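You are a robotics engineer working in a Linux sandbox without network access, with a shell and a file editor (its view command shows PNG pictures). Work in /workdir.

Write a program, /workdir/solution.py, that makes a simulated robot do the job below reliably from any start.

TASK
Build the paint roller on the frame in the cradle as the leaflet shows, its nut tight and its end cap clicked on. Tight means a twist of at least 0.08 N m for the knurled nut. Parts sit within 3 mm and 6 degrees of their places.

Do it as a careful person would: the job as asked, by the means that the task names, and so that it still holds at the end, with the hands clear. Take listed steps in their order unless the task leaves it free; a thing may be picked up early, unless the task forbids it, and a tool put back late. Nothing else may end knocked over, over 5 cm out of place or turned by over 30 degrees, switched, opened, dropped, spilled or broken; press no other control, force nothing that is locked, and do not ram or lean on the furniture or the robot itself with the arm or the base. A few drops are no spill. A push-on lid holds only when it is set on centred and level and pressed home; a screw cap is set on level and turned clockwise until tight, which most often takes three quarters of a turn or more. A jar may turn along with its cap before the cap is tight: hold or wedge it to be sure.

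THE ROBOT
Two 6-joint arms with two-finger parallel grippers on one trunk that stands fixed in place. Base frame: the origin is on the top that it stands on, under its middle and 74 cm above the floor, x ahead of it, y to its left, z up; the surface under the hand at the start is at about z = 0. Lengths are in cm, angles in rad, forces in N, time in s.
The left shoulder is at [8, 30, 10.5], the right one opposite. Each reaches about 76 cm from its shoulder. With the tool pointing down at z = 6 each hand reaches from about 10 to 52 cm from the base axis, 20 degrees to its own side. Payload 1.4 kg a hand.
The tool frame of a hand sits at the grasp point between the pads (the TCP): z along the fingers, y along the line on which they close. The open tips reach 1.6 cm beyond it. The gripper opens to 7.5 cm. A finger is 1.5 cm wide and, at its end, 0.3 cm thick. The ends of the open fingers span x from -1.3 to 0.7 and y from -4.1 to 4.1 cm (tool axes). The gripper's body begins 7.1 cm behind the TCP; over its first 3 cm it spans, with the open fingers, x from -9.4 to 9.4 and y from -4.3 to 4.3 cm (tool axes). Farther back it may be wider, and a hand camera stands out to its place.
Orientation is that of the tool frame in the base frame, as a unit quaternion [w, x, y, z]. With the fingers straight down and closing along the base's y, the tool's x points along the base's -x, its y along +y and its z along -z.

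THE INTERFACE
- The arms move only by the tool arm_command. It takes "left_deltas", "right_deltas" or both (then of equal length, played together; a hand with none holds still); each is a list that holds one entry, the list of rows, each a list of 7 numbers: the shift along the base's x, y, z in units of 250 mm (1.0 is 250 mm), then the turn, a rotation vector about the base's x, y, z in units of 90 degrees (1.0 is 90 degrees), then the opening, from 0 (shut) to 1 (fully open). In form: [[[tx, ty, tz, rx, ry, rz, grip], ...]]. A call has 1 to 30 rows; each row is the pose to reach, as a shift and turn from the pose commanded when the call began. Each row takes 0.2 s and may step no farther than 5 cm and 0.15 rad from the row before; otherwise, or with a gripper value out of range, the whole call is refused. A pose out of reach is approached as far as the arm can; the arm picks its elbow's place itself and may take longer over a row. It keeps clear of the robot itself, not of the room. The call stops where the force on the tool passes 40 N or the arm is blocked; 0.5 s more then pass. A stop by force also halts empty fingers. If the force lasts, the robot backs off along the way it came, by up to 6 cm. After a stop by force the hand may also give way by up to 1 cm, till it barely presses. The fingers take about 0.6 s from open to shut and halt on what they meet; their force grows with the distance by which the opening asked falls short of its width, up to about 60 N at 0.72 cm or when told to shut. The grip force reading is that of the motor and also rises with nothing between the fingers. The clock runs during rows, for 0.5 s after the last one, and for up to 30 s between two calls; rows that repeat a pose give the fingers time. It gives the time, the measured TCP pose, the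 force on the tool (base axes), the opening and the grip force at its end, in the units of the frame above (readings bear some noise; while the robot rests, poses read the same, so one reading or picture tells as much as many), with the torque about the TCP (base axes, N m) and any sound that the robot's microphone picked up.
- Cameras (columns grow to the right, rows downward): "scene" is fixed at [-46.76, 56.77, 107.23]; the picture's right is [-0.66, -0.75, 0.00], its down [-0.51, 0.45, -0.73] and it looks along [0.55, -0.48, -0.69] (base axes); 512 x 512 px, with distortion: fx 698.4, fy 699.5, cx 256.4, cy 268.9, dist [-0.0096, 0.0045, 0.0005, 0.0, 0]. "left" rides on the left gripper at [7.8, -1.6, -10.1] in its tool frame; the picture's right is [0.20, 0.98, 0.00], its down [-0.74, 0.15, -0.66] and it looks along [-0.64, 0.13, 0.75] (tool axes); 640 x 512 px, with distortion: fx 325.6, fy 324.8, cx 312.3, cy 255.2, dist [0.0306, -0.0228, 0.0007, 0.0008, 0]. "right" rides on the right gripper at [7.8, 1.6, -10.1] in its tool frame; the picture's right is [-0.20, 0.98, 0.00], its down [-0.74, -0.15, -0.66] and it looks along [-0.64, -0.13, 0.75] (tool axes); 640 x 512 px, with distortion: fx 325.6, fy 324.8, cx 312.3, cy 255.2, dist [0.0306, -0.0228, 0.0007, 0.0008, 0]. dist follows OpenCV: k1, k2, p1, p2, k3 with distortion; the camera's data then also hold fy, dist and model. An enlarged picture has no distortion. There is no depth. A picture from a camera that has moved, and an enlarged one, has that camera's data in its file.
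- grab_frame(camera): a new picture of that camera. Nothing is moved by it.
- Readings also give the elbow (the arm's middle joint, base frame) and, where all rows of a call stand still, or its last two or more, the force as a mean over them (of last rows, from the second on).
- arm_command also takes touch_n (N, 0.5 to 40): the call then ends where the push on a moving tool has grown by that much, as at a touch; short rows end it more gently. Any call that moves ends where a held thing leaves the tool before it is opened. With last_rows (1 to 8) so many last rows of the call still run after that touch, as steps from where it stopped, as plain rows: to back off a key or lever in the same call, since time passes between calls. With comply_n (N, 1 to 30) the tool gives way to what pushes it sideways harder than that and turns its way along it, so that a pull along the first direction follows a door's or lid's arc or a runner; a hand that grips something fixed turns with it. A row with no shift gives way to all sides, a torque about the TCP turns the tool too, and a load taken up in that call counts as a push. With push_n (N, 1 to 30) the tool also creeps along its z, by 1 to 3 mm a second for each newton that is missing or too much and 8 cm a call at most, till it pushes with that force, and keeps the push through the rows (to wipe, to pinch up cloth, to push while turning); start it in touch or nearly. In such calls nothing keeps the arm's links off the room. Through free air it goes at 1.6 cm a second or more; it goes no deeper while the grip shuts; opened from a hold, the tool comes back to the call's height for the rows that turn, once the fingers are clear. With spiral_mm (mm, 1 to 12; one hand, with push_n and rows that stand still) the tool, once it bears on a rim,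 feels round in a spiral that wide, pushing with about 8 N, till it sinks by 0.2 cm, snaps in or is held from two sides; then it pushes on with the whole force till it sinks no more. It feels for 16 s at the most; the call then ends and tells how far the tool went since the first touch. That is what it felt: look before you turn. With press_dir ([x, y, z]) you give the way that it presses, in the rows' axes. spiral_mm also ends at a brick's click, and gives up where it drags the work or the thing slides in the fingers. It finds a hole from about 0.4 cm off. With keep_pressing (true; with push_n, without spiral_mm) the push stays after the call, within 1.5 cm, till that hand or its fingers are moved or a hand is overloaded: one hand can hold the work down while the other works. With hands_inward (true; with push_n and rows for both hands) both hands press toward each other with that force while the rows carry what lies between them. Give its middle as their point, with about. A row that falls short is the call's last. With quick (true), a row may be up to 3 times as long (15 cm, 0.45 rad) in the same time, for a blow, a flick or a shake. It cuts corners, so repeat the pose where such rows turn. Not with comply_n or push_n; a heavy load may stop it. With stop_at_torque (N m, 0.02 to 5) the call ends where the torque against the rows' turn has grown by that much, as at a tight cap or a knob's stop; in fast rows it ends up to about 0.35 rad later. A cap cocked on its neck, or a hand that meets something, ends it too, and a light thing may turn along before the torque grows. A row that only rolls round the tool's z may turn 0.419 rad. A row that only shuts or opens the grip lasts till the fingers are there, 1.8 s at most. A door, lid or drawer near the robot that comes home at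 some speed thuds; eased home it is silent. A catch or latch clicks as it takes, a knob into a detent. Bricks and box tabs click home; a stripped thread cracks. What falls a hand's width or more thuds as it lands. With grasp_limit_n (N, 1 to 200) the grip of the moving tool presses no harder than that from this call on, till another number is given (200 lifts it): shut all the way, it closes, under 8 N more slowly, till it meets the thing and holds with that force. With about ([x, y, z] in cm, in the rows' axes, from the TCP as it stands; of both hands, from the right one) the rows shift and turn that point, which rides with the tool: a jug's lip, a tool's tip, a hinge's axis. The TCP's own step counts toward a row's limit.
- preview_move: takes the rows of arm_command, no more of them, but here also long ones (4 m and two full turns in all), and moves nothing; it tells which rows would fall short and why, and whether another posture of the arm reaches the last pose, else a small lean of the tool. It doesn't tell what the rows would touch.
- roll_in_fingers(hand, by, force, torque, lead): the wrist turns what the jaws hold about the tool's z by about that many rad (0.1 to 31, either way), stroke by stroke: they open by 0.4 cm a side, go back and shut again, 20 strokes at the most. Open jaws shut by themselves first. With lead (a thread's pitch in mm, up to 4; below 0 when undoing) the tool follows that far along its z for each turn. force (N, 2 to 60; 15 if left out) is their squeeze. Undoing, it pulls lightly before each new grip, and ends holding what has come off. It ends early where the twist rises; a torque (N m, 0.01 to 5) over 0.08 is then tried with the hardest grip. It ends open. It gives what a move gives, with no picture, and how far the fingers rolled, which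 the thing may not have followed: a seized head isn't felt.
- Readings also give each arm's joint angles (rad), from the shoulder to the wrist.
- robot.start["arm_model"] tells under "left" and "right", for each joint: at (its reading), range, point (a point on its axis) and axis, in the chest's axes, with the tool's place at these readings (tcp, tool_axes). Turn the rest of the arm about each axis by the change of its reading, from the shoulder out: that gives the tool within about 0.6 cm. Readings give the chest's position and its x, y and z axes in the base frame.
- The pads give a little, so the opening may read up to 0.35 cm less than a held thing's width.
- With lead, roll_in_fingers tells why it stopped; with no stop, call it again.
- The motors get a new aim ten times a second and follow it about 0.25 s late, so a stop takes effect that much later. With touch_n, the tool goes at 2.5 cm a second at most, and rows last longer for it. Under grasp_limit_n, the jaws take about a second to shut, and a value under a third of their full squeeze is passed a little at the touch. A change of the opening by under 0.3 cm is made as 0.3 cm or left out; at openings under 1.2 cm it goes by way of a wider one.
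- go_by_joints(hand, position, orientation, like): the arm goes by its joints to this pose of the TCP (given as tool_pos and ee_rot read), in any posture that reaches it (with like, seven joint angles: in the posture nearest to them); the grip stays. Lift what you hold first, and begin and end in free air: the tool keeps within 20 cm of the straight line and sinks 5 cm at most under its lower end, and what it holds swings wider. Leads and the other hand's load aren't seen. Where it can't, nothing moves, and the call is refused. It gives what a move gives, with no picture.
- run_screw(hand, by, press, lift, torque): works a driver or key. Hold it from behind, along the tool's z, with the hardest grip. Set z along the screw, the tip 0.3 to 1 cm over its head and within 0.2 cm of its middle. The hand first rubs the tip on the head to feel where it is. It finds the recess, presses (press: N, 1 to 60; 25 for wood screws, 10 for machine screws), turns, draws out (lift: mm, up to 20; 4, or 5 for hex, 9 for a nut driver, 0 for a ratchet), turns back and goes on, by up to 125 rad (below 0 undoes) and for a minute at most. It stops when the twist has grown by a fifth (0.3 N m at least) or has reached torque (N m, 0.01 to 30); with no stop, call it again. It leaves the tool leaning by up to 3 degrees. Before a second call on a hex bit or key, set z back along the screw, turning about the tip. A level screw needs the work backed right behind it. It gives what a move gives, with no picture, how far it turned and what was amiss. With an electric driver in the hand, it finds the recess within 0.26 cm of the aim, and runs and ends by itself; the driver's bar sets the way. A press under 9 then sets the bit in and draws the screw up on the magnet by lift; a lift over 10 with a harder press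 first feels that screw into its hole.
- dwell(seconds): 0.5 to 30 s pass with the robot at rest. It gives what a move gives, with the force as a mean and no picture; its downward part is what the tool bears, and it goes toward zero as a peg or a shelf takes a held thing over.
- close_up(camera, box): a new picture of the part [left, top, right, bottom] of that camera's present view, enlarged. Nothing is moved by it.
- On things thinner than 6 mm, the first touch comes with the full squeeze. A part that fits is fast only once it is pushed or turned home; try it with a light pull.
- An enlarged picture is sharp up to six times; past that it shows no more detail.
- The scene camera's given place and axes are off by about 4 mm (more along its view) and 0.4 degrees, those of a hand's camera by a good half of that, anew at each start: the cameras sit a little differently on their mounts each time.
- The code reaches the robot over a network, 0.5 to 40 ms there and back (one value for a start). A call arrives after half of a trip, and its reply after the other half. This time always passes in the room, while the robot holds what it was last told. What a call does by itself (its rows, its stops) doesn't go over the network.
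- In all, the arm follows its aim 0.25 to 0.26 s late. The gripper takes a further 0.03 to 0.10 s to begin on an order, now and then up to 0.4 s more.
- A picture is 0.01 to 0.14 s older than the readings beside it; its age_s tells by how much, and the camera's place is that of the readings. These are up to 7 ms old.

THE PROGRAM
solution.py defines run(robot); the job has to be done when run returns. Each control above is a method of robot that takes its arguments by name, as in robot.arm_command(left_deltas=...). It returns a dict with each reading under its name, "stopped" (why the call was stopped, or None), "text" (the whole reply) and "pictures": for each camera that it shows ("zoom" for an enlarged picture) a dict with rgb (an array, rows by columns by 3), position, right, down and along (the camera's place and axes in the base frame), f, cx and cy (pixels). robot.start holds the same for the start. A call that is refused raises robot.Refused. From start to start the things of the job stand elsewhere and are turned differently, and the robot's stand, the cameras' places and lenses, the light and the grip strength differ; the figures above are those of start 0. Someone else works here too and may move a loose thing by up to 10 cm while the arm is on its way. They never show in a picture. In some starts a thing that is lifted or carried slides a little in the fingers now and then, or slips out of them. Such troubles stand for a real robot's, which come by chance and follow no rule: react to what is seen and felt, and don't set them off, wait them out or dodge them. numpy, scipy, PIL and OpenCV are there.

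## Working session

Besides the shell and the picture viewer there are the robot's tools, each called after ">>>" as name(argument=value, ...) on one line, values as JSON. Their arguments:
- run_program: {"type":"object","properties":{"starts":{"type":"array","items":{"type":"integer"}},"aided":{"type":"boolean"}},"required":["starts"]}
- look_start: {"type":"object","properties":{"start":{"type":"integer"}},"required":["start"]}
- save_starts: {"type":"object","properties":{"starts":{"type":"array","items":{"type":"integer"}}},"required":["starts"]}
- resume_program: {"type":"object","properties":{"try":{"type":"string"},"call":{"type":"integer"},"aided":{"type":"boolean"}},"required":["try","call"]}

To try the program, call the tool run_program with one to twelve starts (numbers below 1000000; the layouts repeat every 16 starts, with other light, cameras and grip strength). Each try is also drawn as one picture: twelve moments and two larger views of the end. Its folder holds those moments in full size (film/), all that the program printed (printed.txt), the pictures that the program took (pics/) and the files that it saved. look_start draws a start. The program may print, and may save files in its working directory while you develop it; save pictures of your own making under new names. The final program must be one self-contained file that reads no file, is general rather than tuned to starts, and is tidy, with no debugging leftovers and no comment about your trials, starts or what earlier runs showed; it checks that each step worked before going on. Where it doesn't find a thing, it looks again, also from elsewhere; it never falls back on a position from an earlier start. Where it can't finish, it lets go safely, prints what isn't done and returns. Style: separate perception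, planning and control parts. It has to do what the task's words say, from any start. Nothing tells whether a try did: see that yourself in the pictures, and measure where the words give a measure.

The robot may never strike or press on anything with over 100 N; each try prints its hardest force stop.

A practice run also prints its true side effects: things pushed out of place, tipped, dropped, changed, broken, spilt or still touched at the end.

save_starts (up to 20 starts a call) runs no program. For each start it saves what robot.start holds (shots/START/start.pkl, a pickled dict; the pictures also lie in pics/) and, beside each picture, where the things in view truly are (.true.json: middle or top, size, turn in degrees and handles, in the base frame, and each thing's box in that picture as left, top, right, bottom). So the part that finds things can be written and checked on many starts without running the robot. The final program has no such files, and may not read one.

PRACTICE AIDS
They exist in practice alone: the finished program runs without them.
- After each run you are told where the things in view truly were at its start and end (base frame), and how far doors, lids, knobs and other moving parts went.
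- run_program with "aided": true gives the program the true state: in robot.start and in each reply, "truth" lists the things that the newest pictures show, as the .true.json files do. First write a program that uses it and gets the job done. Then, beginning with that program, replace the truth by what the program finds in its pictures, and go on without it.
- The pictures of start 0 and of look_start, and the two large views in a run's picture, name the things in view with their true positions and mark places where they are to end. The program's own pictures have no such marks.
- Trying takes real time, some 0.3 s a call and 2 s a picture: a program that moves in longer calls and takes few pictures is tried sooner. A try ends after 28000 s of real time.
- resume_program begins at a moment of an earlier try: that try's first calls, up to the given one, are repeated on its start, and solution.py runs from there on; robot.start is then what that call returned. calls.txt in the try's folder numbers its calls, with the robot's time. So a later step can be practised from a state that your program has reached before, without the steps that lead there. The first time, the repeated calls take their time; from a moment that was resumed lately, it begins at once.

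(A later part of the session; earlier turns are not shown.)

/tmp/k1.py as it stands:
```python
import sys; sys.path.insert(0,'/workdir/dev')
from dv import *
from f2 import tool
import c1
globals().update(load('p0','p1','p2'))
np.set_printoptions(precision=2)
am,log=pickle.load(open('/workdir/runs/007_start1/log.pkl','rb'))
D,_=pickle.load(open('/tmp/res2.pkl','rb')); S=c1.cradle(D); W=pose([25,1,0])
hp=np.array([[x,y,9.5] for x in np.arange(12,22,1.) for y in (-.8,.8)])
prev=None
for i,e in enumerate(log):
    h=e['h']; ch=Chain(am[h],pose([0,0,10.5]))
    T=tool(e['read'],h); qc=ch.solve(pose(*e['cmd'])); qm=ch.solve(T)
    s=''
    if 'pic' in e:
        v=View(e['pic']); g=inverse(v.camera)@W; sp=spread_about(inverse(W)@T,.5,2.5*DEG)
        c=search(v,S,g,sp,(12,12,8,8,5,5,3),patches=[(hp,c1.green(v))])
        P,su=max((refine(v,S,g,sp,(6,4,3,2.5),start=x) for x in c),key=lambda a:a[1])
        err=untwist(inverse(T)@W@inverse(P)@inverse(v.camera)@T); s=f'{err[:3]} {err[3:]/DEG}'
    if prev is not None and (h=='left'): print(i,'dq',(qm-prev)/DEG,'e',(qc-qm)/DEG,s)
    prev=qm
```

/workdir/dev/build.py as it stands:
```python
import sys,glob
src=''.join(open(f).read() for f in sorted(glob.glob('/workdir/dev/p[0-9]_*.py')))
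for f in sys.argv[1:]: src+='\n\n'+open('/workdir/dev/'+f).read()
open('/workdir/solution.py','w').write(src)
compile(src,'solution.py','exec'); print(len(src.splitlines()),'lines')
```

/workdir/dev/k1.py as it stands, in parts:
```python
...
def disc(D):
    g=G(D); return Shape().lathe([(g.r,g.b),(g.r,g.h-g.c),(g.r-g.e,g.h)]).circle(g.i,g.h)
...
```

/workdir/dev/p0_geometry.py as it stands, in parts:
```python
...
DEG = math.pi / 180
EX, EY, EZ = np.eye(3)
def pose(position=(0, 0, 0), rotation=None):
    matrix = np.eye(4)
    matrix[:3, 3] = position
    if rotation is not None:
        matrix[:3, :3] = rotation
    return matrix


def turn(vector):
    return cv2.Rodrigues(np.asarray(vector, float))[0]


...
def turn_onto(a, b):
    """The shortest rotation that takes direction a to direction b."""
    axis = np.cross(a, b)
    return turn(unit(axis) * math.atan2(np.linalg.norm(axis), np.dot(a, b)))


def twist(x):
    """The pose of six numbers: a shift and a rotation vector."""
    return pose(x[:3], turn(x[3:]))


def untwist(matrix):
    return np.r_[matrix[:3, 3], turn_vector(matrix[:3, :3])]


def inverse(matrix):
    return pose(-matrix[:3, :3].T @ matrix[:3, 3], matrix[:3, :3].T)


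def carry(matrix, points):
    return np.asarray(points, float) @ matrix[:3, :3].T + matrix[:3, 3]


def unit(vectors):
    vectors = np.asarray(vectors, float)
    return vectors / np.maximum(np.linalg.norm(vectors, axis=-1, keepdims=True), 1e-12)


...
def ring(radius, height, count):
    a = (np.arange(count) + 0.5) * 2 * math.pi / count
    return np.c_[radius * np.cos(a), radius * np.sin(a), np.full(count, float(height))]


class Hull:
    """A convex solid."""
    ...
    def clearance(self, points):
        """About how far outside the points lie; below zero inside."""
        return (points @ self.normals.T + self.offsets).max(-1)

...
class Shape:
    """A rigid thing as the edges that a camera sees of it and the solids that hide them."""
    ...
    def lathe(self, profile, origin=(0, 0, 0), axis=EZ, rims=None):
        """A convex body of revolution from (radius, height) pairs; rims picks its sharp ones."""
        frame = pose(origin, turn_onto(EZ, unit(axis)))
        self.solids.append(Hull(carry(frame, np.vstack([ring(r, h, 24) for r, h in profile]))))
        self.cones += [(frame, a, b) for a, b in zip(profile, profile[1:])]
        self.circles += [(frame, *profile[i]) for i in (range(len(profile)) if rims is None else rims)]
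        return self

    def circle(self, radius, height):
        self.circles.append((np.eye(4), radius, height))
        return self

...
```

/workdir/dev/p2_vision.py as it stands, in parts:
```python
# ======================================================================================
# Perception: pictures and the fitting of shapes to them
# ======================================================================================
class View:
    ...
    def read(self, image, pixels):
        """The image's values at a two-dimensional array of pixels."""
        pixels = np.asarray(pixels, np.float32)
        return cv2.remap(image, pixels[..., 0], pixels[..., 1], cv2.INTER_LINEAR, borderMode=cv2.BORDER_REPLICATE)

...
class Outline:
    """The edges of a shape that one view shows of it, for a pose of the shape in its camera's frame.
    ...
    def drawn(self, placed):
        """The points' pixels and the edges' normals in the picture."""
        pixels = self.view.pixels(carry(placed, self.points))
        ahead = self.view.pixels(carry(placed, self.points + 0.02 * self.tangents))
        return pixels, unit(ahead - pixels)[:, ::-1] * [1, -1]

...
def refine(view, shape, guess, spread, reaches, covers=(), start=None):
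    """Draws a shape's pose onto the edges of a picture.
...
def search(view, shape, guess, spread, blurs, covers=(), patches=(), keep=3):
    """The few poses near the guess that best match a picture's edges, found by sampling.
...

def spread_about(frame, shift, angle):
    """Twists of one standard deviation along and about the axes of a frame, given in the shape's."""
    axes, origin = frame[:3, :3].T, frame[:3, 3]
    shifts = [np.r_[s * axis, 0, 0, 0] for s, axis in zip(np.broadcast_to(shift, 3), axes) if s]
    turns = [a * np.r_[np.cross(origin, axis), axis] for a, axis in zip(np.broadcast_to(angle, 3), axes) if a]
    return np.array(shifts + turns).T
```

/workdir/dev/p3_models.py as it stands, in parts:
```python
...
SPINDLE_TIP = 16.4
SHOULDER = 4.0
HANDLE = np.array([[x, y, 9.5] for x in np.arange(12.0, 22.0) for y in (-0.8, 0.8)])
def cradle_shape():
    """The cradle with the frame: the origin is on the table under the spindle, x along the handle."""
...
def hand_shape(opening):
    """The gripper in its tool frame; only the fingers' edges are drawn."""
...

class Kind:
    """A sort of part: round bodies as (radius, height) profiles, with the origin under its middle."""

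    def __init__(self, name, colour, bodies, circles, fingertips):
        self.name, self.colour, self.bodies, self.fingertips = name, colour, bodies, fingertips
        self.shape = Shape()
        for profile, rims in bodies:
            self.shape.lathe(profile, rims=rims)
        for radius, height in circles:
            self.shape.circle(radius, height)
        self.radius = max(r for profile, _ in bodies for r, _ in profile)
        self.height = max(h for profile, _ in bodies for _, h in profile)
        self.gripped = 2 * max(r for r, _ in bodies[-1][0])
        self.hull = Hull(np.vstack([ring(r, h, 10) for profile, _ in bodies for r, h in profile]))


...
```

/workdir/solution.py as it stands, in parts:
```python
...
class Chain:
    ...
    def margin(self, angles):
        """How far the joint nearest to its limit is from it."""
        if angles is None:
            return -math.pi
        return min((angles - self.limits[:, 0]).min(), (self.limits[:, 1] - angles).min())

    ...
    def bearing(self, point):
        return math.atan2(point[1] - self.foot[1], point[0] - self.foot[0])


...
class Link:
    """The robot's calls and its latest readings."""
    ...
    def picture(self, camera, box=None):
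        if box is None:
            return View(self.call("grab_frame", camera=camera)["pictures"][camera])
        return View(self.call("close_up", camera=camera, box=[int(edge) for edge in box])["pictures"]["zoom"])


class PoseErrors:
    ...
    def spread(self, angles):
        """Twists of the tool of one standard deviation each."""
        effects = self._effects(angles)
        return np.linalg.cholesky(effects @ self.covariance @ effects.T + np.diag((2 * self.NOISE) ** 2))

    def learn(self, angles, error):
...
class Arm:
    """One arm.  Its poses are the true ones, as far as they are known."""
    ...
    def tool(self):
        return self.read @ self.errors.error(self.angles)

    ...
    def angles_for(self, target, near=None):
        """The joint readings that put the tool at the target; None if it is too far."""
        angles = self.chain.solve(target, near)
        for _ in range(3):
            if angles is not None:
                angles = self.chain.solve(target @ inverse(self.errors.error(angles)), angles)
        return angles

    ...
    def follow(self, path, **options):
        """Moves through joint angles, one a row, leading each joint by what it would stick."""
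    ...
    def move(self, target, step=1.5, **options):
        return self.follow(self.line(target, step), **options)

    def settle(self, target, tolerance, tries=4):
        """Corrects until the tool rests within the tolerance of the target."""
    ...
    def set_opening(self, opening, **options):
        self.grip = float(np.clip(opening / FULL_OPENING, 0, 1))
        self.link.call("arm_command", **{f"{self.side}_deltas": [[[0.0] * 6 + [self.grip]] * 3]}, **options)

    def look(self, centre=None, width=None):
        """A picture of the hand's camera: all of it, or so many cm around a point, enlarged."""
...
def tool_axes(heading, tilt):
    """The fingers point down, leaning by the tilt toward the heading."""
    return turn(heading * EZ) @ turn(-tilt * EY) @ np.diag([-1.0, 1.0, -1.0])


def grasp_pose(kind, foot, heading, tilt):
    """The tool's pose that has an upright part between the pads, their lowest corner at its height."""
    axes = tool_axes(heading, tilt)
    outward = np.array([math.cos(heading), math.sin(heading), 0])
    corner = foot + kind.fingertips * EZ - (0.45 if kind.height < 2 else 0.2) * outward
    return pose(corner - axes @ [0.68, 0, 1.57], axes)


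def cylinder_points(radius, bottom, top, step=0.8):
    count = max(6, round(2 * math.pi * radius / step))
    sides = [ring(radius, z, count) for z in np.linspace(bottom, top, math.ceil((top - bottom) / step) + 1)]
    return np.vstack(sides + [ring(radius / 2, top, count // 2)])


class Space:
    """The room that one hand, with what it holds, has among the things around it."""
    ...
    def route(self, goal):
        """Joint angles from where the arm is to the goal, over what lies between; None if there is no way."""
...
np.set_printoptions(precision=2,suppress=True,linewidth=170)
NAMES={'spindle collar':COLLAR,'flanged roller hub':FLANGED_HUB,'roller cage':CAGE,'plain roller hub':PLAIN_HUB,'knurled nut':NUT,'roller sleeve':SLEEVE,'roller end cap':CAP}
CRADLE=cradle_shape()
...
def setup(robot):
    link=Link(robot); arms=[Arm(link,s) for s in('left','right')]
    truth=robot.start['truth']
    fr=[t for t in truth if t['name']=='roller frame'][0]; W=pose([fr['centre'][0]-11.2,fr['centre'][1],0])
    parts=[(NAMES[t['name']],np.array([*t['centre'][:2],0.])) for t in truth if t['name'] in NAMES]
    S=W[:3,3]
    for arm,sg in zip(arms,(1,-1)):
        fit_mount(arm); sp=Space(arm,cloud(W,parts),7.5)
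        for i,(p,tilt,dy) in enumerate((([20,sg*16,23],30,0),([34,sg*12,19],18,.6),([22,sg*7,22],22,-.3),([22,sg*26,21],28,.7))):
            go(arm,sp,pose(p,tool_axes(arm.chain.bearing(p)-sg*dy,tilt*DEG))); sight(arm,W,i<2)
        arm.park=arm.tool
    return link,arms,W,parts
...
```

View /tmp/a.png

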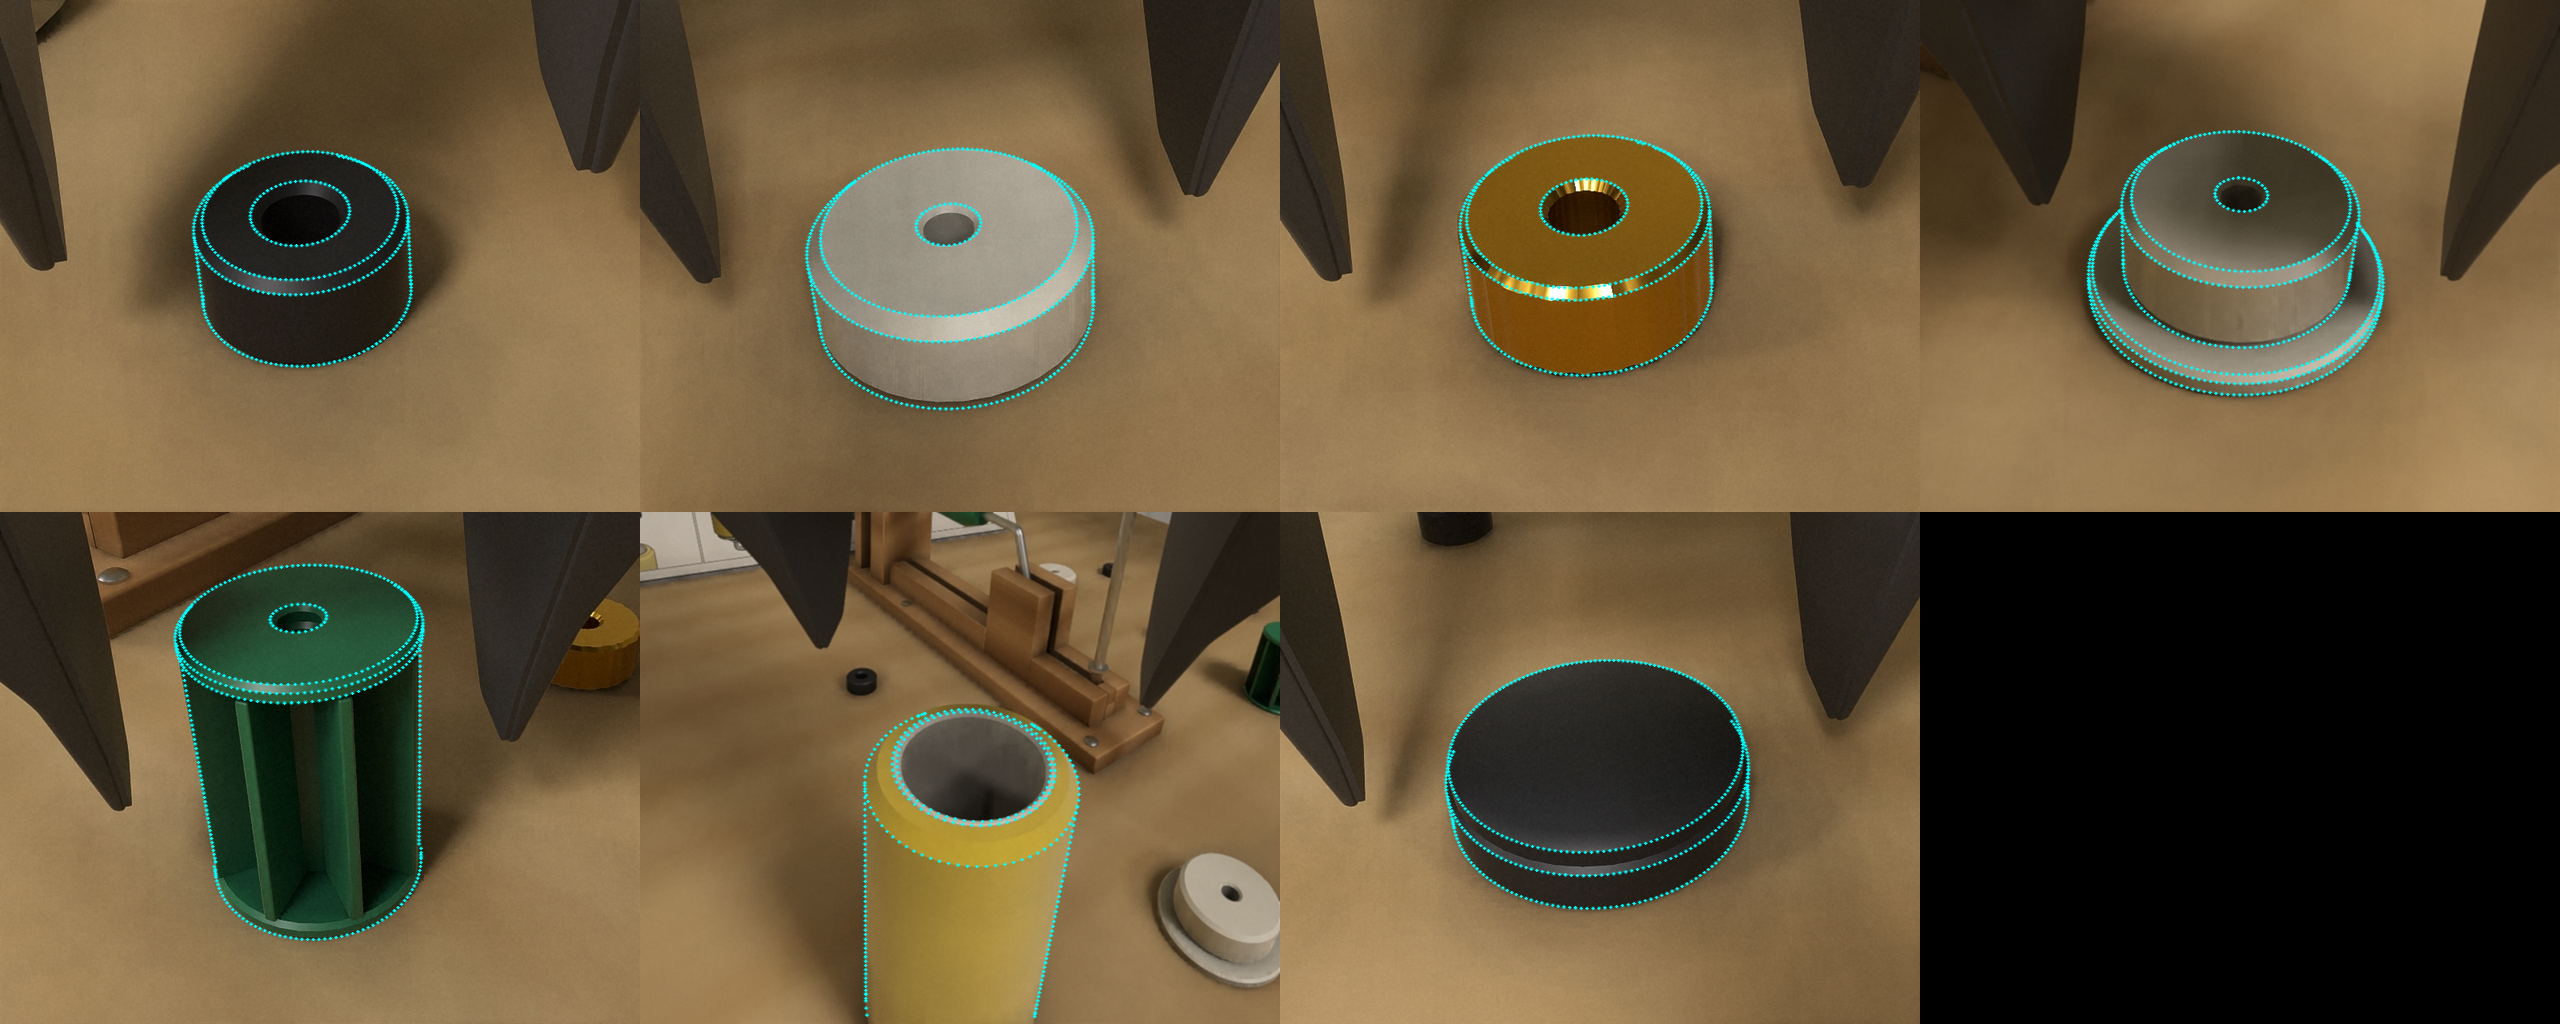

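```bash
cd /workdir
python3 - <<'E'
s=open('/workdir/dev/p3_models.py').read()
s=s[:s.index('class Kind')]
s+='''def disc(radius, bottom, top, lower_chamfer, upper_chamfer):
    """The profile of a cylinder with chamfered rims, as (radius, height) pairs."""
    profile = [(radius - lower_chamfer, bottom), (radius, bottom + lower_chamfer),
               (radius, top - upper_chamfer), (radius - upper_chamfer, top)]
    return list(dict.fromkeys(profile))


class Kind:
    """A sort of part, made of round bodies; the origin is under its middle.

    fingertips is how high above that the fingers end, and width what they then close on.
    """

    def __init__(self, name, colour, bodies, openings, fingertips, width):
        self.name, self.colour, self.fingertips, self.width = name, colour, fingertips, width
        self.radius, self.height = np.vstack(bodies).max(0)
        self.hull = Hull(np.vstack([ring(r, h, 10) for r, h in np.vstack(bodies)]))
        self.shape = Shape()
        for profile in bodies:
            self.shape.lathe(profile)
        for radius in openings:
            self.shape.circle(radius, self.height)


COLLAR = Kind("collar", "black", [disc(0.9, 0, 0.9, 0.08, 0.08)], [0.415], 0.15, 1.8)
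FLANGED_HUB = Kind("flanged hub", "white", [disc(2.4, 0, 0.4, 0.08, 0.08), disc(1.85, 0.4, 1.8, 0, 0.15)], [0.415], 0.6, 3.7)
CAGE = Kind("cage", "green", [disc(1.8, 0, 0.25, 0.08, 0), disc(1.765, 0.25, 4.55, 0, 0), disc(1.8, 4.55, 4.8, 0, 0.08)], [0.415], 1.8, 3.6)
PLAIN_HUB = Kind("plain hub", "white", [disc(1.85, 0, 1.4, 0.1, 0.2)], [0.415], 0.2, 3.7)
NUT = Kind("nut", "brass", [disc(1.235, 0, 1.1, 0.08, 0.08)], [0.43], 0.15, 2.5)
SLEEVE = Kind("sleeve", "yellow", [disc(2.8, 0, 10.2, 0.45, 0.45)], [2.0, 2.11], 4.2, 5.6)
CAP = Kind("end cap", "black", [disc(2.3, 0, 0.8, 0.08, 0.1), [(2.215, 1.05), (1.6, 1.2)]], [], 0.15, 4.6)
CRADLE = cradle_shape()
'''
open('/workdir/dev/p3_models.py','w').write(s)
s=open('/workdir/dev/p0_geometry.py').read()
s=s.replace('''def unit(vectors)''','''def carry_twists(matrix, twists):
    """Twists, as columns, given anew in the frame in which theirs has this pose."""
    turns = matrix[:3, :3] @ twists[3:]
    return np.vstack([matrix[:3, :3] @ twists[:3] + np.cross(matrix[:3, 3], turns.T).T, turns])


def unit(vectors)''')
open('/workdir/dev/p0_geometry.py','w').write(s)
s=open('/workdir/dev/p2_vision.py').read()
s=s.replace('''def spread_about(''','''def fit(view, shape, expected, spread, covers=(), patches=()):
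    """A shape's pose in the base frame, found near the expected one, and its support in the picture."""
    to_camera = inverse(view.camera)
    guess, covers = to_camera @ expected, [(cover, to_camera @ placed) for cover, placed in covers]
    outline = Outline(view, shape, guess, covers, spacing=10)
    if len(outline.points) < 8:
        return expected, 0.0
    pixels = outline.drawn(guess)[0]
    doubt = math.sqrt(sum(((outline.drawn(guess @ twist(x))[0] - pixels) ** 2).mean() for x in spread.T))
    blurs = [blur for blur in (20, 12, 12, 8, 8, 5, 5) if blur < max(doubt, 6)] + [3]
    reaches = (8, 6, 4, 3.5) if view.focal[0] > 900 else (6, 4, 3, 2.5)
    fits = [refine(view, shape, guess, spread, reaches, covers, start)
            for start in search(view, shape, guess, spread, blurs, covers, patches)]
    placed, support = max(fits, key=lambda found: found[1])
    return view.camera @ placed, support


def spread_about(''')
open('/workdir/dev/p2_vision.py','w').write(s)
E
cat > dev/t2.py <<'E'
import pickle,base64
np.set_printoptions(precision=2,suppress=True,linewidth=170)
NAMES={'spindle collar':COLLAR,'flanged roller hub':FLANGED_HUB,'roller cage':CAGE,'plain roller hub':PLAIN_HUB,'knurled nut':NUT,'roller sleeve':SLEEVE,'roller end cap':CAP}
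KINDS={k.name:k for k in NAMES.values()}
OUT=open('out.txt','w'); N=[0]; PIC=[0]
def say(*a): print(N[0],*[('%.2f'%x if isinstance(x,float) else x) for x in a],file=OUT,flush=True)
_call=Link.call
CALLS=open('calls.pkl','wb'); PICS=open('views.pkl','wb')
def call(self,name,**k):
    r=_call(self,name,**k); N[0]+=1
    pickle.dump((name,k,{a:b for a,b in r.items() if a!='pictures'}),CALLS); CALLS.flush()
    if 'sound' in r or 'icrophone' in r['text']: say('  SOUND',r.get('sound'),r['text'][-200:])
    if 'truth' in r: self.truth=r['truth']
    return r
Link.call=call
def keep(v,arm,tag,**k):
    pickle.dump(dict(n=N[0],tag=tag,side=arm.side,rgb=v.rgb.astype(np.uint8),camera=v.camera,focal=v.focal,centre=v.centre,dist=v.distortion,mount=arm.mount,opening=arm.opening,**k),PICS); PICS.flush()
def green(v):
    r,g,b=v.smooth.transpose(2,0,1)
    return cv2.GaussianBlur(((g>1.3*r+3)&(g>1.15*b)).astype(np.float32),(0,0),2)*0.15
def up(z): return pose([0,0,z])
class J:
    def __init__(s,robot):
        s.link=Link(robot); s.arms=[Arm(s.link,h) for h in('left','right')]
        truth=s.link.truth=robot.start['truth']
        fr=[t for t in truth if t['name']=='roller frame'][0]; s.W=pose([fr['centre'][0]-11.2,fr['centre'][1],0])
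        s.parts=[(NAMES[t['name']],np.array([*t['centre'][:2],0.])) for t in truth if t['name'] in NAMES]
        s.stack=[]; s.held=None
        for arm,sg in zip(s.arms,(1,-1)):
            v=arm.lens; v.camera=np.eye(4)
            P,sup=fit(v,hand_shape(arm.opening),inverse(arm.mount),spread_about(arm.mount,.25,.15*DEG)); arm.mount=inverse(P)
            for p,tilt,dy in (([20,sg*16,23],30,0),([34,sg*12,19],18,.6),([22,sg*7,22],22,-.3),([22,sg*26,21],30,.7)):
                s.go(arm,pose(p,tool_axes(arm.chain.bearing(p)-sg*dy,tilt*DEG)),settle=False); s.sight(arm)
            arm.park=arm.tool
    def save(s,name):
        d=dict(W=s.W,parts=[(k.name,p) for k,p in s.parts],stack=[(k.name,z) for k,z in s.stack],held=s.held and (s.held[0].name,s.held[1]),n=N[0],
          start={k:v for k,v in s.link.robot.start.items() if k!='truth'},
          arms=[dict(mount=a.mount,grip=a.grip,wound=a.wound,park=a.park,err={k:v for k,v in vars(a.errors).items() if k!='chain'}) for a in s.arms])
        if hasattr(s,'start0'): d['start']=s.start0
        pickle.dump(d,open(f'state_{name}.pkl','wb')); say('SAVED',name)
    @staticmethod
    def load(robot,path):
        d=pickle.load(open(path,'rb')); s=J.__new__(J); s.link=Link(robot); now=s.link.reading; s.link.reading=dict(d['start']); s.start0=d['start']
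        s.arms=[Arm(s.link,h) for h in('left','right')]; s.link.reading.update(now); N[0]=d['n']
        s.W=d['W']; s.parts=[(KINDS[k],p) for k,p in d['parts']]; s.stack=[(KINDS[k],z) for k,z in d['stack']]; s.held=d['held'] and (KINDS[d['held'][0]],d['held'][1])
        for a,e in zip(s.arms,d['arms']):
            vars(a.errors).update(e.pop('err')); vars(a).update(e)
        return s
    def cloud(s,skip=None):
        W=s.W
        pts=[carry(W,np.vstack([np.linspace(a,b,max(2,int(np.linalg.norm(np.subtract(a,b))/.7))) for a,b in CRADLE.lines])),
          carry(W,cylinder_points(.3,3,16.4)),carry(W@pose([10.8,0,9.5],turn_onto(EZ,EX)),cylinder_points(1.3,0,12)),
          cylinder_points(6,0,12,1.5),cylinder_points(3.5,12,40,1.5)]
        pts+=[cylinder_points(k.radius,0,k.height)+p for i,(k,p) in enumerate(s.parts) if i!=skip]
        pts+=[carry(W,cylinder_points(k.radius,z,z+k.height)) for k,z in s.stack]
        return np.vstack(pts)
    def go(s,arm,T,settle=True):
        load=Hull(carry(s.held[1],s.held[0].hull.corners)) if s.held else None
        q=arm.angles_for(T); path=Space(arm,s.cloud(),arm.opening,load).route(q); st=arm.follow(path)
        if settle: arm.settle(T,.15,2)
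        m=untwist(inverse(T)@arm.tool); say('go',arm.side,len(path),st,'margin',arm.chain.margin(q)/DEG,m[:3],m[3:]/DEG)
    def covers(s,arm): return [(k.shape,s.W@up(z)) for k,z in s.stack]+([(s.held[0].shape,arm.tool@s.held[1])] if s.held else [])
    def sight(s,arm):
        v=arm.look(); T0=arm.tool
        P,sup=fit(v,CRADLE,s.W,carry_twists(inverse(s.W)@T0,arm.errors.spread(arm.angles)),s.covers(arm),[(HANDLE,green(v))])
        T=s.W@inverse(P)@T0; d=untwist(inverse(T0)@T); say('sight',arm.side,sup,d[:3],d[3:]/DEG); keep(v,arm,'cradle',P=P)
        if sup>.5: arm.errors.learn(arm.angles,inverse(arm.read)@T)
    def see(s,arm,k,P,spread,covers=()):
        v=arm.look(carry(P,[0,0,k.height/2]),max(k.height,2*k.radius)*1.25+2)
        Q,sup=fit(v,k.shape,P,spread,covers); d=untwist(inverse(P)@Q); keep(v,arm,k.name,P=Q)
        say('see',k.name,sup,d[:3],d[3:]/DEG); return Q,sup
    def pick(s,k,tilt):
        i=[i for i,(kk,p) in enumerate(s.parts) if kk is k][0]; p=s.parts[i][1]; arm=s.arms[int(p[1]<1)]
        for a in s.arms:
            if a is not arm and np.linalg.norm(a.tool[:3,3]-a.park[:3,3])>2: s.go(a,a.park,False)
        opening=min(7.5,k.width+2.4); arm.set_opening(opening)
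        for attempt in range(3):
            sp=Space(arm,s.cloud(i),opening); best=None
            for d in np.arange(-90,91,15)*DEG:
                T=grasp_pose(k,p,arm.chain.bearing(p)+d,tilt)
                if min(arm.chain.margin(arm.angles_for(up(z)@T)) for z in(0,8))<5*DEG: continue
                c=min(sp.clearance(up(z)@T,False) for z in(0,2,4,6,8,10))
                if best is None or min(c,2.5)-.5*abs(d)>best[0]: best=(min(c,2.5)-.5*abs(d),arm.chain.bearing(p)+d,c,d/DEG)
            say('grasp',k.name,*best[2:]); hd=best[1]; hover=k.height-k.fingertips+2
            s.go(arm,up(hover)@grasp_pose(k,p,hd,tilt)); s.sight(arm)
            P,sup=s.see(arm,k,pose(p),spread_about(np.eye(4),(.3,.3,.3),(.3*DEG,.3*DEG,0)))
            if sup>.55: break
            robot=s.link; robot.call('grab_frame',camera='scene')
            p=min((np.array([*t['centre'][:2],0.]) for t in robot.truth if NAMES.get(t['name']) is k),key=lambda x:np.linalg.norm(x-p)); s.parts[i]=(k,p)
        for z in (.6,0):
            T=up(z)@grasp_pose(k,P[:3,3],hd,tilt); arm.move(T,1.); arm.settle(T,.1,3)
            P,sup=s.see(arm,k,pose(P[:3,3]),spread_about(np.eye(4),(.1,.1,.1),(.3*DEG,.3*DEG,0)))
            m=untwist(inverse(grasp_pose(k,P[:3,3],hd,tilt))@arm.tool); say('  at',m[:3],m[3:]/DEG,arm.force)
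        G=inverse(arm.tool)@P
        arm.set_opening(0,grasp_limit_n=15 if k is SLEEVE else 25); say('shut',arm.opening,s.link.reading[arm.side+'_grasp_force'])
        ax=G[:3,2]*[1,0,1]; G=pose(G[:3,3]*[1,0,1],turn_onto(G[:3,2],unit(ax))@G[:3,:3])
        G[:3,:3]=np.c_[np.cross(EY,G[:3,2]),EY,G[:3,2]]
        s.held=(k,G); del s.parts[i]
        arm.move(up(4)@arm.tool); s.inhand(arm,.15,2)
        return arm
    def inhand(s,arm,sh,an):
        k,G=s.held; mid=up(min(k.height/2+k.fingertips/2,k.fingertips+1.5))
        P,sup=s.see(arm,k,arm.tool@G,spread_about(mid,(sh,.04,sh),(.5*DEG,an*DEG,0)))
        if sup>.4: s.held=(k,inverse(arm.tool)@P)
        say('  inhand',s.held[1][:3,3],s.held[1][:3,2],arm.opening)
    def over(s,arm,z):
        G=s.held[1]; S=s.W[:3,3]
        return pose(S+z*EZ,turn((arm.chain.bearing(S)+math.atan2(-G[0,1],G[1,1])*0)*EZ))@inverse(G)
    def rel(s,arm):
        P=inverse(s.over(arm,0)@s.held[1])@arm.tool@s.held[1]; m=untwist(P); say('  rel',m[:3],m[3:]/DEG,'F',arm.force); return m
    def align(s,arm,z):
        s.go(arm,s.over(arm,z+1.)); s.sight(arm); s.inhand(arm,.1,1)
        for i in range(4):
            T=s.over(arm,z); arm.move(T); arm.settle(T,.06,3); s.sight(arm); m=s.rel(arm)
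            if np.hypot(*m[:2])<.07: break
    def thread(s,arm):
        k=s.held[0]; seat=SHOULDER+sum(kk.height for kk,z in s.stack)
        s.align(arm,SPINDLE_TIP+.3)
        for z in (.1,-.1,-.3,-.6):
            arm.move(s.over(arm,SPINDLE_TIP+z)); s.rel(arm)
        s.sight(arm); s.inhand(arm,.1,1); s.rel(arm)
        sp=Space(arm,carry(s.W,[[0,0,SPINDLE_TIP]]),7.5); z=seat+.15
        while sp.clearance(s.over(arm,z))<.9 or min(h.clearance(carry(inverse(s.over(arm,z)),sp.points+[[0,0,-zz] for zz in range(12)])).min() for h in sp.solids[8:])<.9: z+=.25
        say('down to',z,'seat',seat)
        for zz in np.linspace(SPINDLE_TIP-.6,z,4)[1:]: arm.move(s.over(arm,zz),.7); s.rel(arm)
        s.inhand(arm,.1,1)
        arm.set_opening(k.width+2); s.held=None
        T=arm.tool; arm.move(up(19.5-T[2,3])@T); s.sight(arm)
        P,sup=s.see(arm,k,s.W@up(seat),spread_about(np.eye(4),(.05,.05,.3),(1*DEG,1*DEG,0)),s.covers(arm))
        s.stack.append((k,seat)); say('truth',[(t['centre'],t['tilt']) for t in s.link.truth if NAMES.get(t['name']) is k or 'frame' in t['name']])
E
cat > dev/r.py <<'E'
def run(robot):
    j=J(robot)
    for n,k in enumerate((COLLAR,FLANGED_HUB,CAGE,PLAIN_HUB,COLLAR)):
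        arm=j.pick(k,16*DEG); j.thread(arm); j.save(str(n))
    arm=j.pick(NUT,16*DEG); j.align(arm,SPINDLE_TIP+.3); j.save('nut')
E
python3 dev/build.py t2.py r.py
```

```text
907 lines
```

>>> run_program(starts=[7], aided=true)

```text
start 7: the program ran to its end; ended at 285 s after 275 calls; force stops 2, the hardest at 51 N; side effects: roller nut is still touched; picture: runs/009_start7/film.png
truly, at the start (base frame, cm): spindle collar middle [38.5, -17.6, 0.5], turned -133.0 degrees; spindle collar middle [40.1, 10.5, 0.5], turned -13.0 degrees; flanged roller hub middle [13.8, 5.9, 0.9], turned -9.0 degrees; roller cage middle [19.9, -11.2, 2.4], turned -117.0 degrees; plain roller hub middle [39.6, -10.9, 0.7], turned -58.0 degrees; roller sleeve middle [17.9, 15.9, 5.1], turned 11.0 degrees; knurled nut middle [28.2, -11.7, 0.6], turned -8.0 degrees; roller end cap middle [29.1, -22.4, 0.6], turned 113.0 degrees; folded teal t-shirt middle [33.7, 42.5, 3.1], turned -89.0 degrees; folded teal t-shirt middle [34.0, 42.9, 1.0], turned -91.0 degrees; roller frame middle [36.2, 1.0, 9.3], turned 0.0 degrees; leaflet middle [63.4, 2.4, 13.3], turned -96.0 degrees
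truly, at the end (base frame, cm): spindle collar middle [25.0, 0.9, 8.5], turned -70.0 degrees; flanged roller hub middle [25.1, 0.9, 5.7], turned -2.0 degrees; roller cage middle [20.1, 9.5, 1.8], turned 141.0 degrees; plain roller hub middle [25.1, 0.9, 7.3], turned -8.0 degrees; roller sleeve middle [17.9, 15.9, 5.1], turned 10.0 degrees; knurled nut middle [25.2, 1.1, 16.9], turned 13.0 degrees; roller end cap middle [29.1, -22.4, 0.6], turned 113.0 degrees; roller frame middle [36.2, 1.0, 9.3], turned 0.0 degrees; folded teal t-shirt middle [33.7, 42.5, 3.1], turned -89.0 degrees; folded teal t-shirt middle [34.0, 42.9, 1.0], turned -91.0 degrees; leaflet middle [63.4, 2.4, 13.3], turned -96.0 degrees
```

```bash
cd /workdir; cut -c1-150 runs/009_start7/out.txt | sed -n 17,150p
```

```text
17 grasp collar 2.63 30.00
20 go right 14 None margin 43.97 [-0.17 -0.06  0.09] [ 0.29 -0.25 -0.15]
21 sight right 0.88 [ 0.   -0.35 -0.07] [ 0.07 -0.3   0.14]
22 see collar 0.85 [ 0.12 -0.05  0.1 ] [-0.25  0.08  0.  ]
25 see collar 0.87 [ 0.08 -0.05  0.07] [-0.21 -0.03 -0.  ]
25   at [-0.08  0.09 -0.43] [-0.05  0.02  0.09] [ 0.3  0.2 -1. ]
30 see collar 0.87 [-0.07 -0.   -0.08] [-0.18  0.15  0.  ]
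30   at [-0.1  -0.04 -0.06] [-0.09  0.01 -0.16] [1.4 0.1 0.1]
31 shut 1.68 27.30
33 see collar 0.94 [0.15 0.03 0.08] [-0.07 -0.18  0.  ]
33   inhand [0.23 0.03 1.86] [-0.28  0.   -0.96] 1.68
36 go right 16 None margin 10.98 [ 0.15  0.01 -0.01] [-0.04  0.04 -0.02]
37 sight right 0.82 [0.15 0.08 0.12] [-0.08  0.44  0.11]
38 see collar 0.92 [-0. -0.  0.] [-0.03  0.03 -0.  ]
38   inhand [0.23 0.03 1.86] [-0.28  0.   -0.96] 1.68
43 sight right 0.83 [-0.   -0.13 -0.02] [ 0.06 -0.12 -0.02]
43   rel [ 0.22 -0.11 16.84] [-0.25 -0.78  0.02] F [-0.6 -2.3 -3.3]
48 sight right 0.83 [0.01 0.08 0.06] [0.24 0.2  0.15]
48   rel [-0.14  0.07 16.63] [-0.1   0.44 -0.25] F [1.4 1.5 2. ]
53 sight right 0.84 [-0.03  0.16 -0.03] [-0.23 -0.22 -0.22]
53   rel [-0.02  0.07 16.66] [0.09 0.05 0.19] F [-0.3  0.   1.3]
58 sight right 0.84 [ 0.04 -0.17  0.06] [0.11 0.11 0.18]
58   rel [-0.05 -0.08 16.6 ] [-0.    0.32 -0.03] F [-0.9 -1.3 -1.6]
59   rel [ 0.    0.02 16.42] [-0.16 -0.13  0.11] F [1.3 3.  1.7]
60   rel [ 0.06 -0.   16.06] [-0.08 -0.03 -0.03] F [1.  1.8 0.6]
61   rel [ 0.15 -0.03 16.18] [ 0.1  -0.42 -0.06] F [0.4 1.3 0.1]
62   rel [ 0.01  0.06 15.91] [-0.05  0.06  0.13] F [1.4 2.1 1.3]
63 sight right 0.84 [ 0.03 -0.05 -0.05] [-0.27 -0.07  0.06]
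64 see collar 0.92 [ 0. -0. -0.] [ 0.03 -0.01 -0.  ]
64   inhand [0.23 0.03 1.86] [-0.28  0.   -0.96] 1.68
64   rel [-0.03  0.02 15.95] [ 0.26 -0.03  0.15] F [1.4 2.1 1.3]
64 down to 8.90 seat 4.00
65   rel [-0.17  0.1  13.43] [-0.11  0.04  0.11] F [1.5 1.8 2.1]
66   rel [-0.1   0.11 11.21] [-0.02 -0.02  0.13] F [-0.1  1.2  0.1]
67   rel [-0.09 -0.11  8.89] [0.06 0.07 0.  ] F [-0.4  0.5  1.4]
68 see collar 0.83 [ 0. -0. -0.] [-0.  -0.1  0. ]
68   inhand [0.23 0.03 1.87] [-0.28  0.   -0.96] 1.68
71 sight right 0.80 [-0.06  0.03  0.  ] [ 0.25 -0.15  0.01]
72 see collar 0.87 [0.04 0.12 0.21] [ 0.6  -0.13  0.  ]
72 truth [([25.0, 1.0, 4.4], 1), ([40.1, 10.5, 0.5], 0), ([36.2, 1.0, 9.3], 1)]
72 SAVED 0
73 go right 19 None margin 5.99 [ 0.38 -0.12 -0.  ] [0.51 1.28 0.03]
74 grasp flanged hub 2.14 0.00
77 go left 19 None margin 43.50 [-0.36 -0.05  0.05] [-0.2  -0.73 -0.1 ]
78 sight left 0.64 [-0.06  0.04  0.05] [ 0.29  0.23 -0.53]
79 see flanged hub 0.88 [ 0.11 -0.19  0.22] [0.13 0.34 0.  ]
84 see flanged hub 0.85 [ 0.01  0.01 -0.01] [ 0.14  0.57 -0.  ]
84   at [-0.28 -0.01 -0.58] [-0.07 -0.2  -0.18] [ 0.6  0.  -1.2]
89 see flanged hub 0.85 [-0.03  0.   -0.03] [0.25 0.48 0.  ]
89   at [-0.15  0.13 -0.14] [-0.08 -0.29  0.24] [-0.3  0.4  0.8]
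90 shut 3.58 27.70
92 see flanged hub 0.85 [ 0.07 -0.01  0.01] [-0.7  -0.05  0.  ]
92   inhand [ 0.51 -0.01  2.42] [-0.29  0.01 -0.96] 3.58
95 go left 12 None margin 9.43 [ 0.05 -0.09 -0.02] [-0.03  0.18 -0.34]
96 sight left 0.77 [0.01 0.08 0.05] [-0.06  0.35  0.01]
97 see flanged hub 0.85 [ 0. -0. -0.] [-0.05 -0.02 -0.  ]
97   inhand [ 0.51 -0.01  2.43] [-0.29  0.01 -0.96] 3.58
102 sight left 0.79 [-0.02 -0.08  0.03] [0.03 0.06 0.06]
102   rel [ 0.03 -0.05 16.7 ] [ 0.06 -0.31 -0.12] F [ 2.  -2.1  1.5]
103   rel [-0.14  0.   16.49] [-0.12  0.26 -0.09] F [ 0.5 -0.4  1.3]
104   rel [-0.14 -0.06 16.33] [-0.09  0.25 -0.24] F [ 1.1 -2.2  3.4]
105   rel [-0.08  0.01 16.3 ] [-0.01 -0.22 -0.03] F [ 1.6 -0.3  4.9]
106   rel [ 0.07 -0.01 16.17] [-0.06 -0.64  0.06] F [-2.1  0.1 14. ]
107 sight left 0.75 [ 0.01 -0.16 -0.14] [ 0.26 -0.42  0.27]
108 see flanged hub 0.85 [0. 0. 0.] [ 0.02 -0.08 -0.  ]
108   inhand [ 0.51 -0.01  2.42] [-0.28  0.01 -0.96] 3.58
108   rel [ 0.04 -0.18 16.3 ] [-0.2  -1.13 -0.28] F [-2.1  0.1 14. ]
108 down to 8.30 seat 4.90
109   rel [-0.05 -0.22 14.61] [-0.35 -1.86 -0.19] F [-5.6  3.4 38.4]
110   rel [ 0.04 -0.26 15.28] [-0.35 -3.32 -0.21] F [-3.   3.7 14.1]
111   rel [ 0.09 -0.28 15.26] [-0.5  -4.74 -0.24] F [-3.3  3.9 14.6]
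112 see flanged hub 0.29 [ 0.38 -0.    0.14] [ 0.03 -0.2   0.  ]
112   inhand [ 0.51 -0.01  2.42] [-0.28  0.01 -0.96] 3.58
115 sight left 0.75 [ 0.06  0.13 -0.04] [ 0.13  0.18 -0.05]
116 see flanged hub 0.83 [ 0.22 -0.26  0.23] [ 0.95 -0.01 -0.  ]
116 truth [([25.1, 0.9, 5.8], 1), ([36.2, 1.0, 9.3], 1)]
116 SAVED 1
117 go left 20 None margin 5.29 [ 0.36 -0.16  0.02] [ 0.81  0.95 -0.71]
118 grasp cage 3.33 0.00
121 go right 12 None margin 36.93 [ 0.01 -0.05  0.01] [ 0.2  -0.42  0.33]
122 sight right 0.92 [ 0.25 -0.02  0.07] [ 0.62  0.23 -0.28]
123 see cage 0.79 [-0.01 -0.04  0.13] [ 0.18 -0.2  -0.  ]
126 see cage 0.64 [-0.1   0.16  0.01] [ 0.01 -0.27 -0.  ]
126   at [-0.15 -0.13 -0.52] [-0.02 -0.14  0.3 ] [0.6 1.2 1.4]
128 see cage 0.65 [-0.02 -0.01  0.  ] [ 0.02 -0.16 -0.  ]
128   at [ 0.03 -0.01  0.06] [ 0.06  0.07 -0.18] [-0.2  1.   1.1]
129 shut 3.48 21.20
131 see cage 0.63 [-0.25  0.03  0.12] [-0.    0.82 -0.  ]
131   inhand [1.15 0.03 3.11] [-0.29  0.   -0.96] 3.48
134 go right 13 None margin 7.49 [-0.22 -0.06 -0.26] [ 0.17 -0.5   0.09]
135 sight right 0.76 [0.01 0.12 0.07] [-0.24  0.3  -0.02]
136 see cage 0.68 [-0.    0.01 -0.  ] [0.06 0.04 0.  ]
136   inhand [1.16 0.03 3.11] [-0.29 -0.   -0.96] 3.48
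139 sight right 0.78 [-0.01  0.01  0.04] [-0.02  0.03 -0.05]
139   rel [ 0.03  0.02 16.65] [ 0.05 -0.07  0.  ] F [ 0.6  0.1 -1.3]
140   rel [-0.11 -0.01 16.49] [-0.11 -0.11 -0.02] F [1.4 1.9 2.3]
141   rel [ 0.11  0.02 16.39] [ 0.08 -0.48 -0.09] F [-0.3  2.2  7.7]
142   rel [ 0.18  0.02 16.33] [ 0.16 -0.81 -0.03] F [-1.2  1.2 11.9]
143   rel [ 0.56  0.11 16.07] [ 0.11 -1.32  0.02] F [ 0.2  0.3 15.7]
144 sight right 0.81 [-0.03 -0.03 -0.15] [ 0.24 -0.56  0.23]
145 see cage 0.36 [-0.09  0.    0.18] [-0.13  2.32 -0.  ]
145   inhand [1.16 0.03 3.11] [-0.29 -0.   -0.96] 3.48
145   rel [ 0.57  0.08 16.22] [-0.05 -1.87 -0.27] F [ 0.2  0.3 15.7]
145 down to 7.60 seat 6.70
146   rel [ 2.46  0.2  13.95] [ 0.42 -6.17  0.23] F [ 1.2  0.4 18.5]
147   rel [ 2.86 -0.29  9.75] [-0.63 -4.53  0.06] F [4.8 8.1 3.1]
148   rel [ 2.24 -0.16  7.41] [-0.29 -4.15  0.07] F [ 9.7 15.1  4.9]
149 see cage 0.17 [ 0.05  0.08 -0.08] [ 0.3  -0.08  0.  ]
149   inhand [1.16 0.03 3.11] [-0.29 -0.   -0.96] 3.26
152 sight right 0.85 [ 0.05 -0.14 -0.03] [-0.58  0.24  0.03]
153 see cage 0.23 [-0.04  0.04 -0.26] [-1.37 -1.45 -0.01]
153 truth [([20.1, 9.5, 1.8], 90), ([36.1, 1.0, 9.3], 0)]
153 SAVED 2
154 grasp plain hub 3.71 -30.00
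157 go right 22 None margin 40.29 [-0.41  0.32 -0.11] [-0.51 -0.86  0.01]
158 sight right 0.88 [-0.27 -0.2  -0.08] [ 0.32 -0.3  -0.07]
159 see plain hub 0.85 [ 0.07 -0.08  0.12] [-0.31  0.25 -0.  ]
162 see plain hub 0.83 [-0.02 -0.02 -0.04] [-0.36  0.26 -0.  ]
162   at [-0.24  0.04 -0.55] [-0.21 -0.25  0.07] [0.2 0.5 0.8]
167 see plain hub 0.84 [-0.   -0.02  0.05] [-0.36  0.17 -0.  ]
167   at [-0.06  0.04  0.1 ] [-0.3 -0.6  0.2] [1.9 1.5 2. ]
168 shut 3.56 21.10
170 see plain hub 0.75 [-0.05  0.01 -0.07] [-0.72  0.13 -0.  ]
170   inhand [0.45 0.01 1.83] [-0.29  0.01 -0.96] 3.56
173 go right 26 None margin 12.11 [-0.42  0.03 -0.05] [-0.17 -1.28 -0.32]
174 sight right 0.83 [ 0.14  0.03 -0.  ] [-0.25  0.18  0.11]
175 see plain hub 0.73 [ 0.01 -0.   -0.01] [-0.06 -0.01 -0.  ]
175   inhand [0.45 0.01 1.84] [-0.29  0.01 -0.96] 3.56
180 sight right 0.85 [ 0.04  0.04 -0.04] [-0.24  0.01 -0.13]
180   rel [-0.03 -0.02 16.6 ] [0.03 0.12 0.09] F [-2.4 -2.8 -2.7]
181   rel [-0.2   0.07 16.45] [-0.14  0.35  0.27] F [1.6 2.9 1.8]
182   rel [-0.11  0.01 16.28] [0.09 0.24 0.05] F [1.  3.  1.7]
183   rel [-0.05  0.05 16.18] [-0.03  0.03  0.08] F [0.7 1.7 2.2]
184   rel [ 0.   -0.06 15.66] [-0.12 -0.16 -0.19] F [1.4 2.1 0.9]
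```

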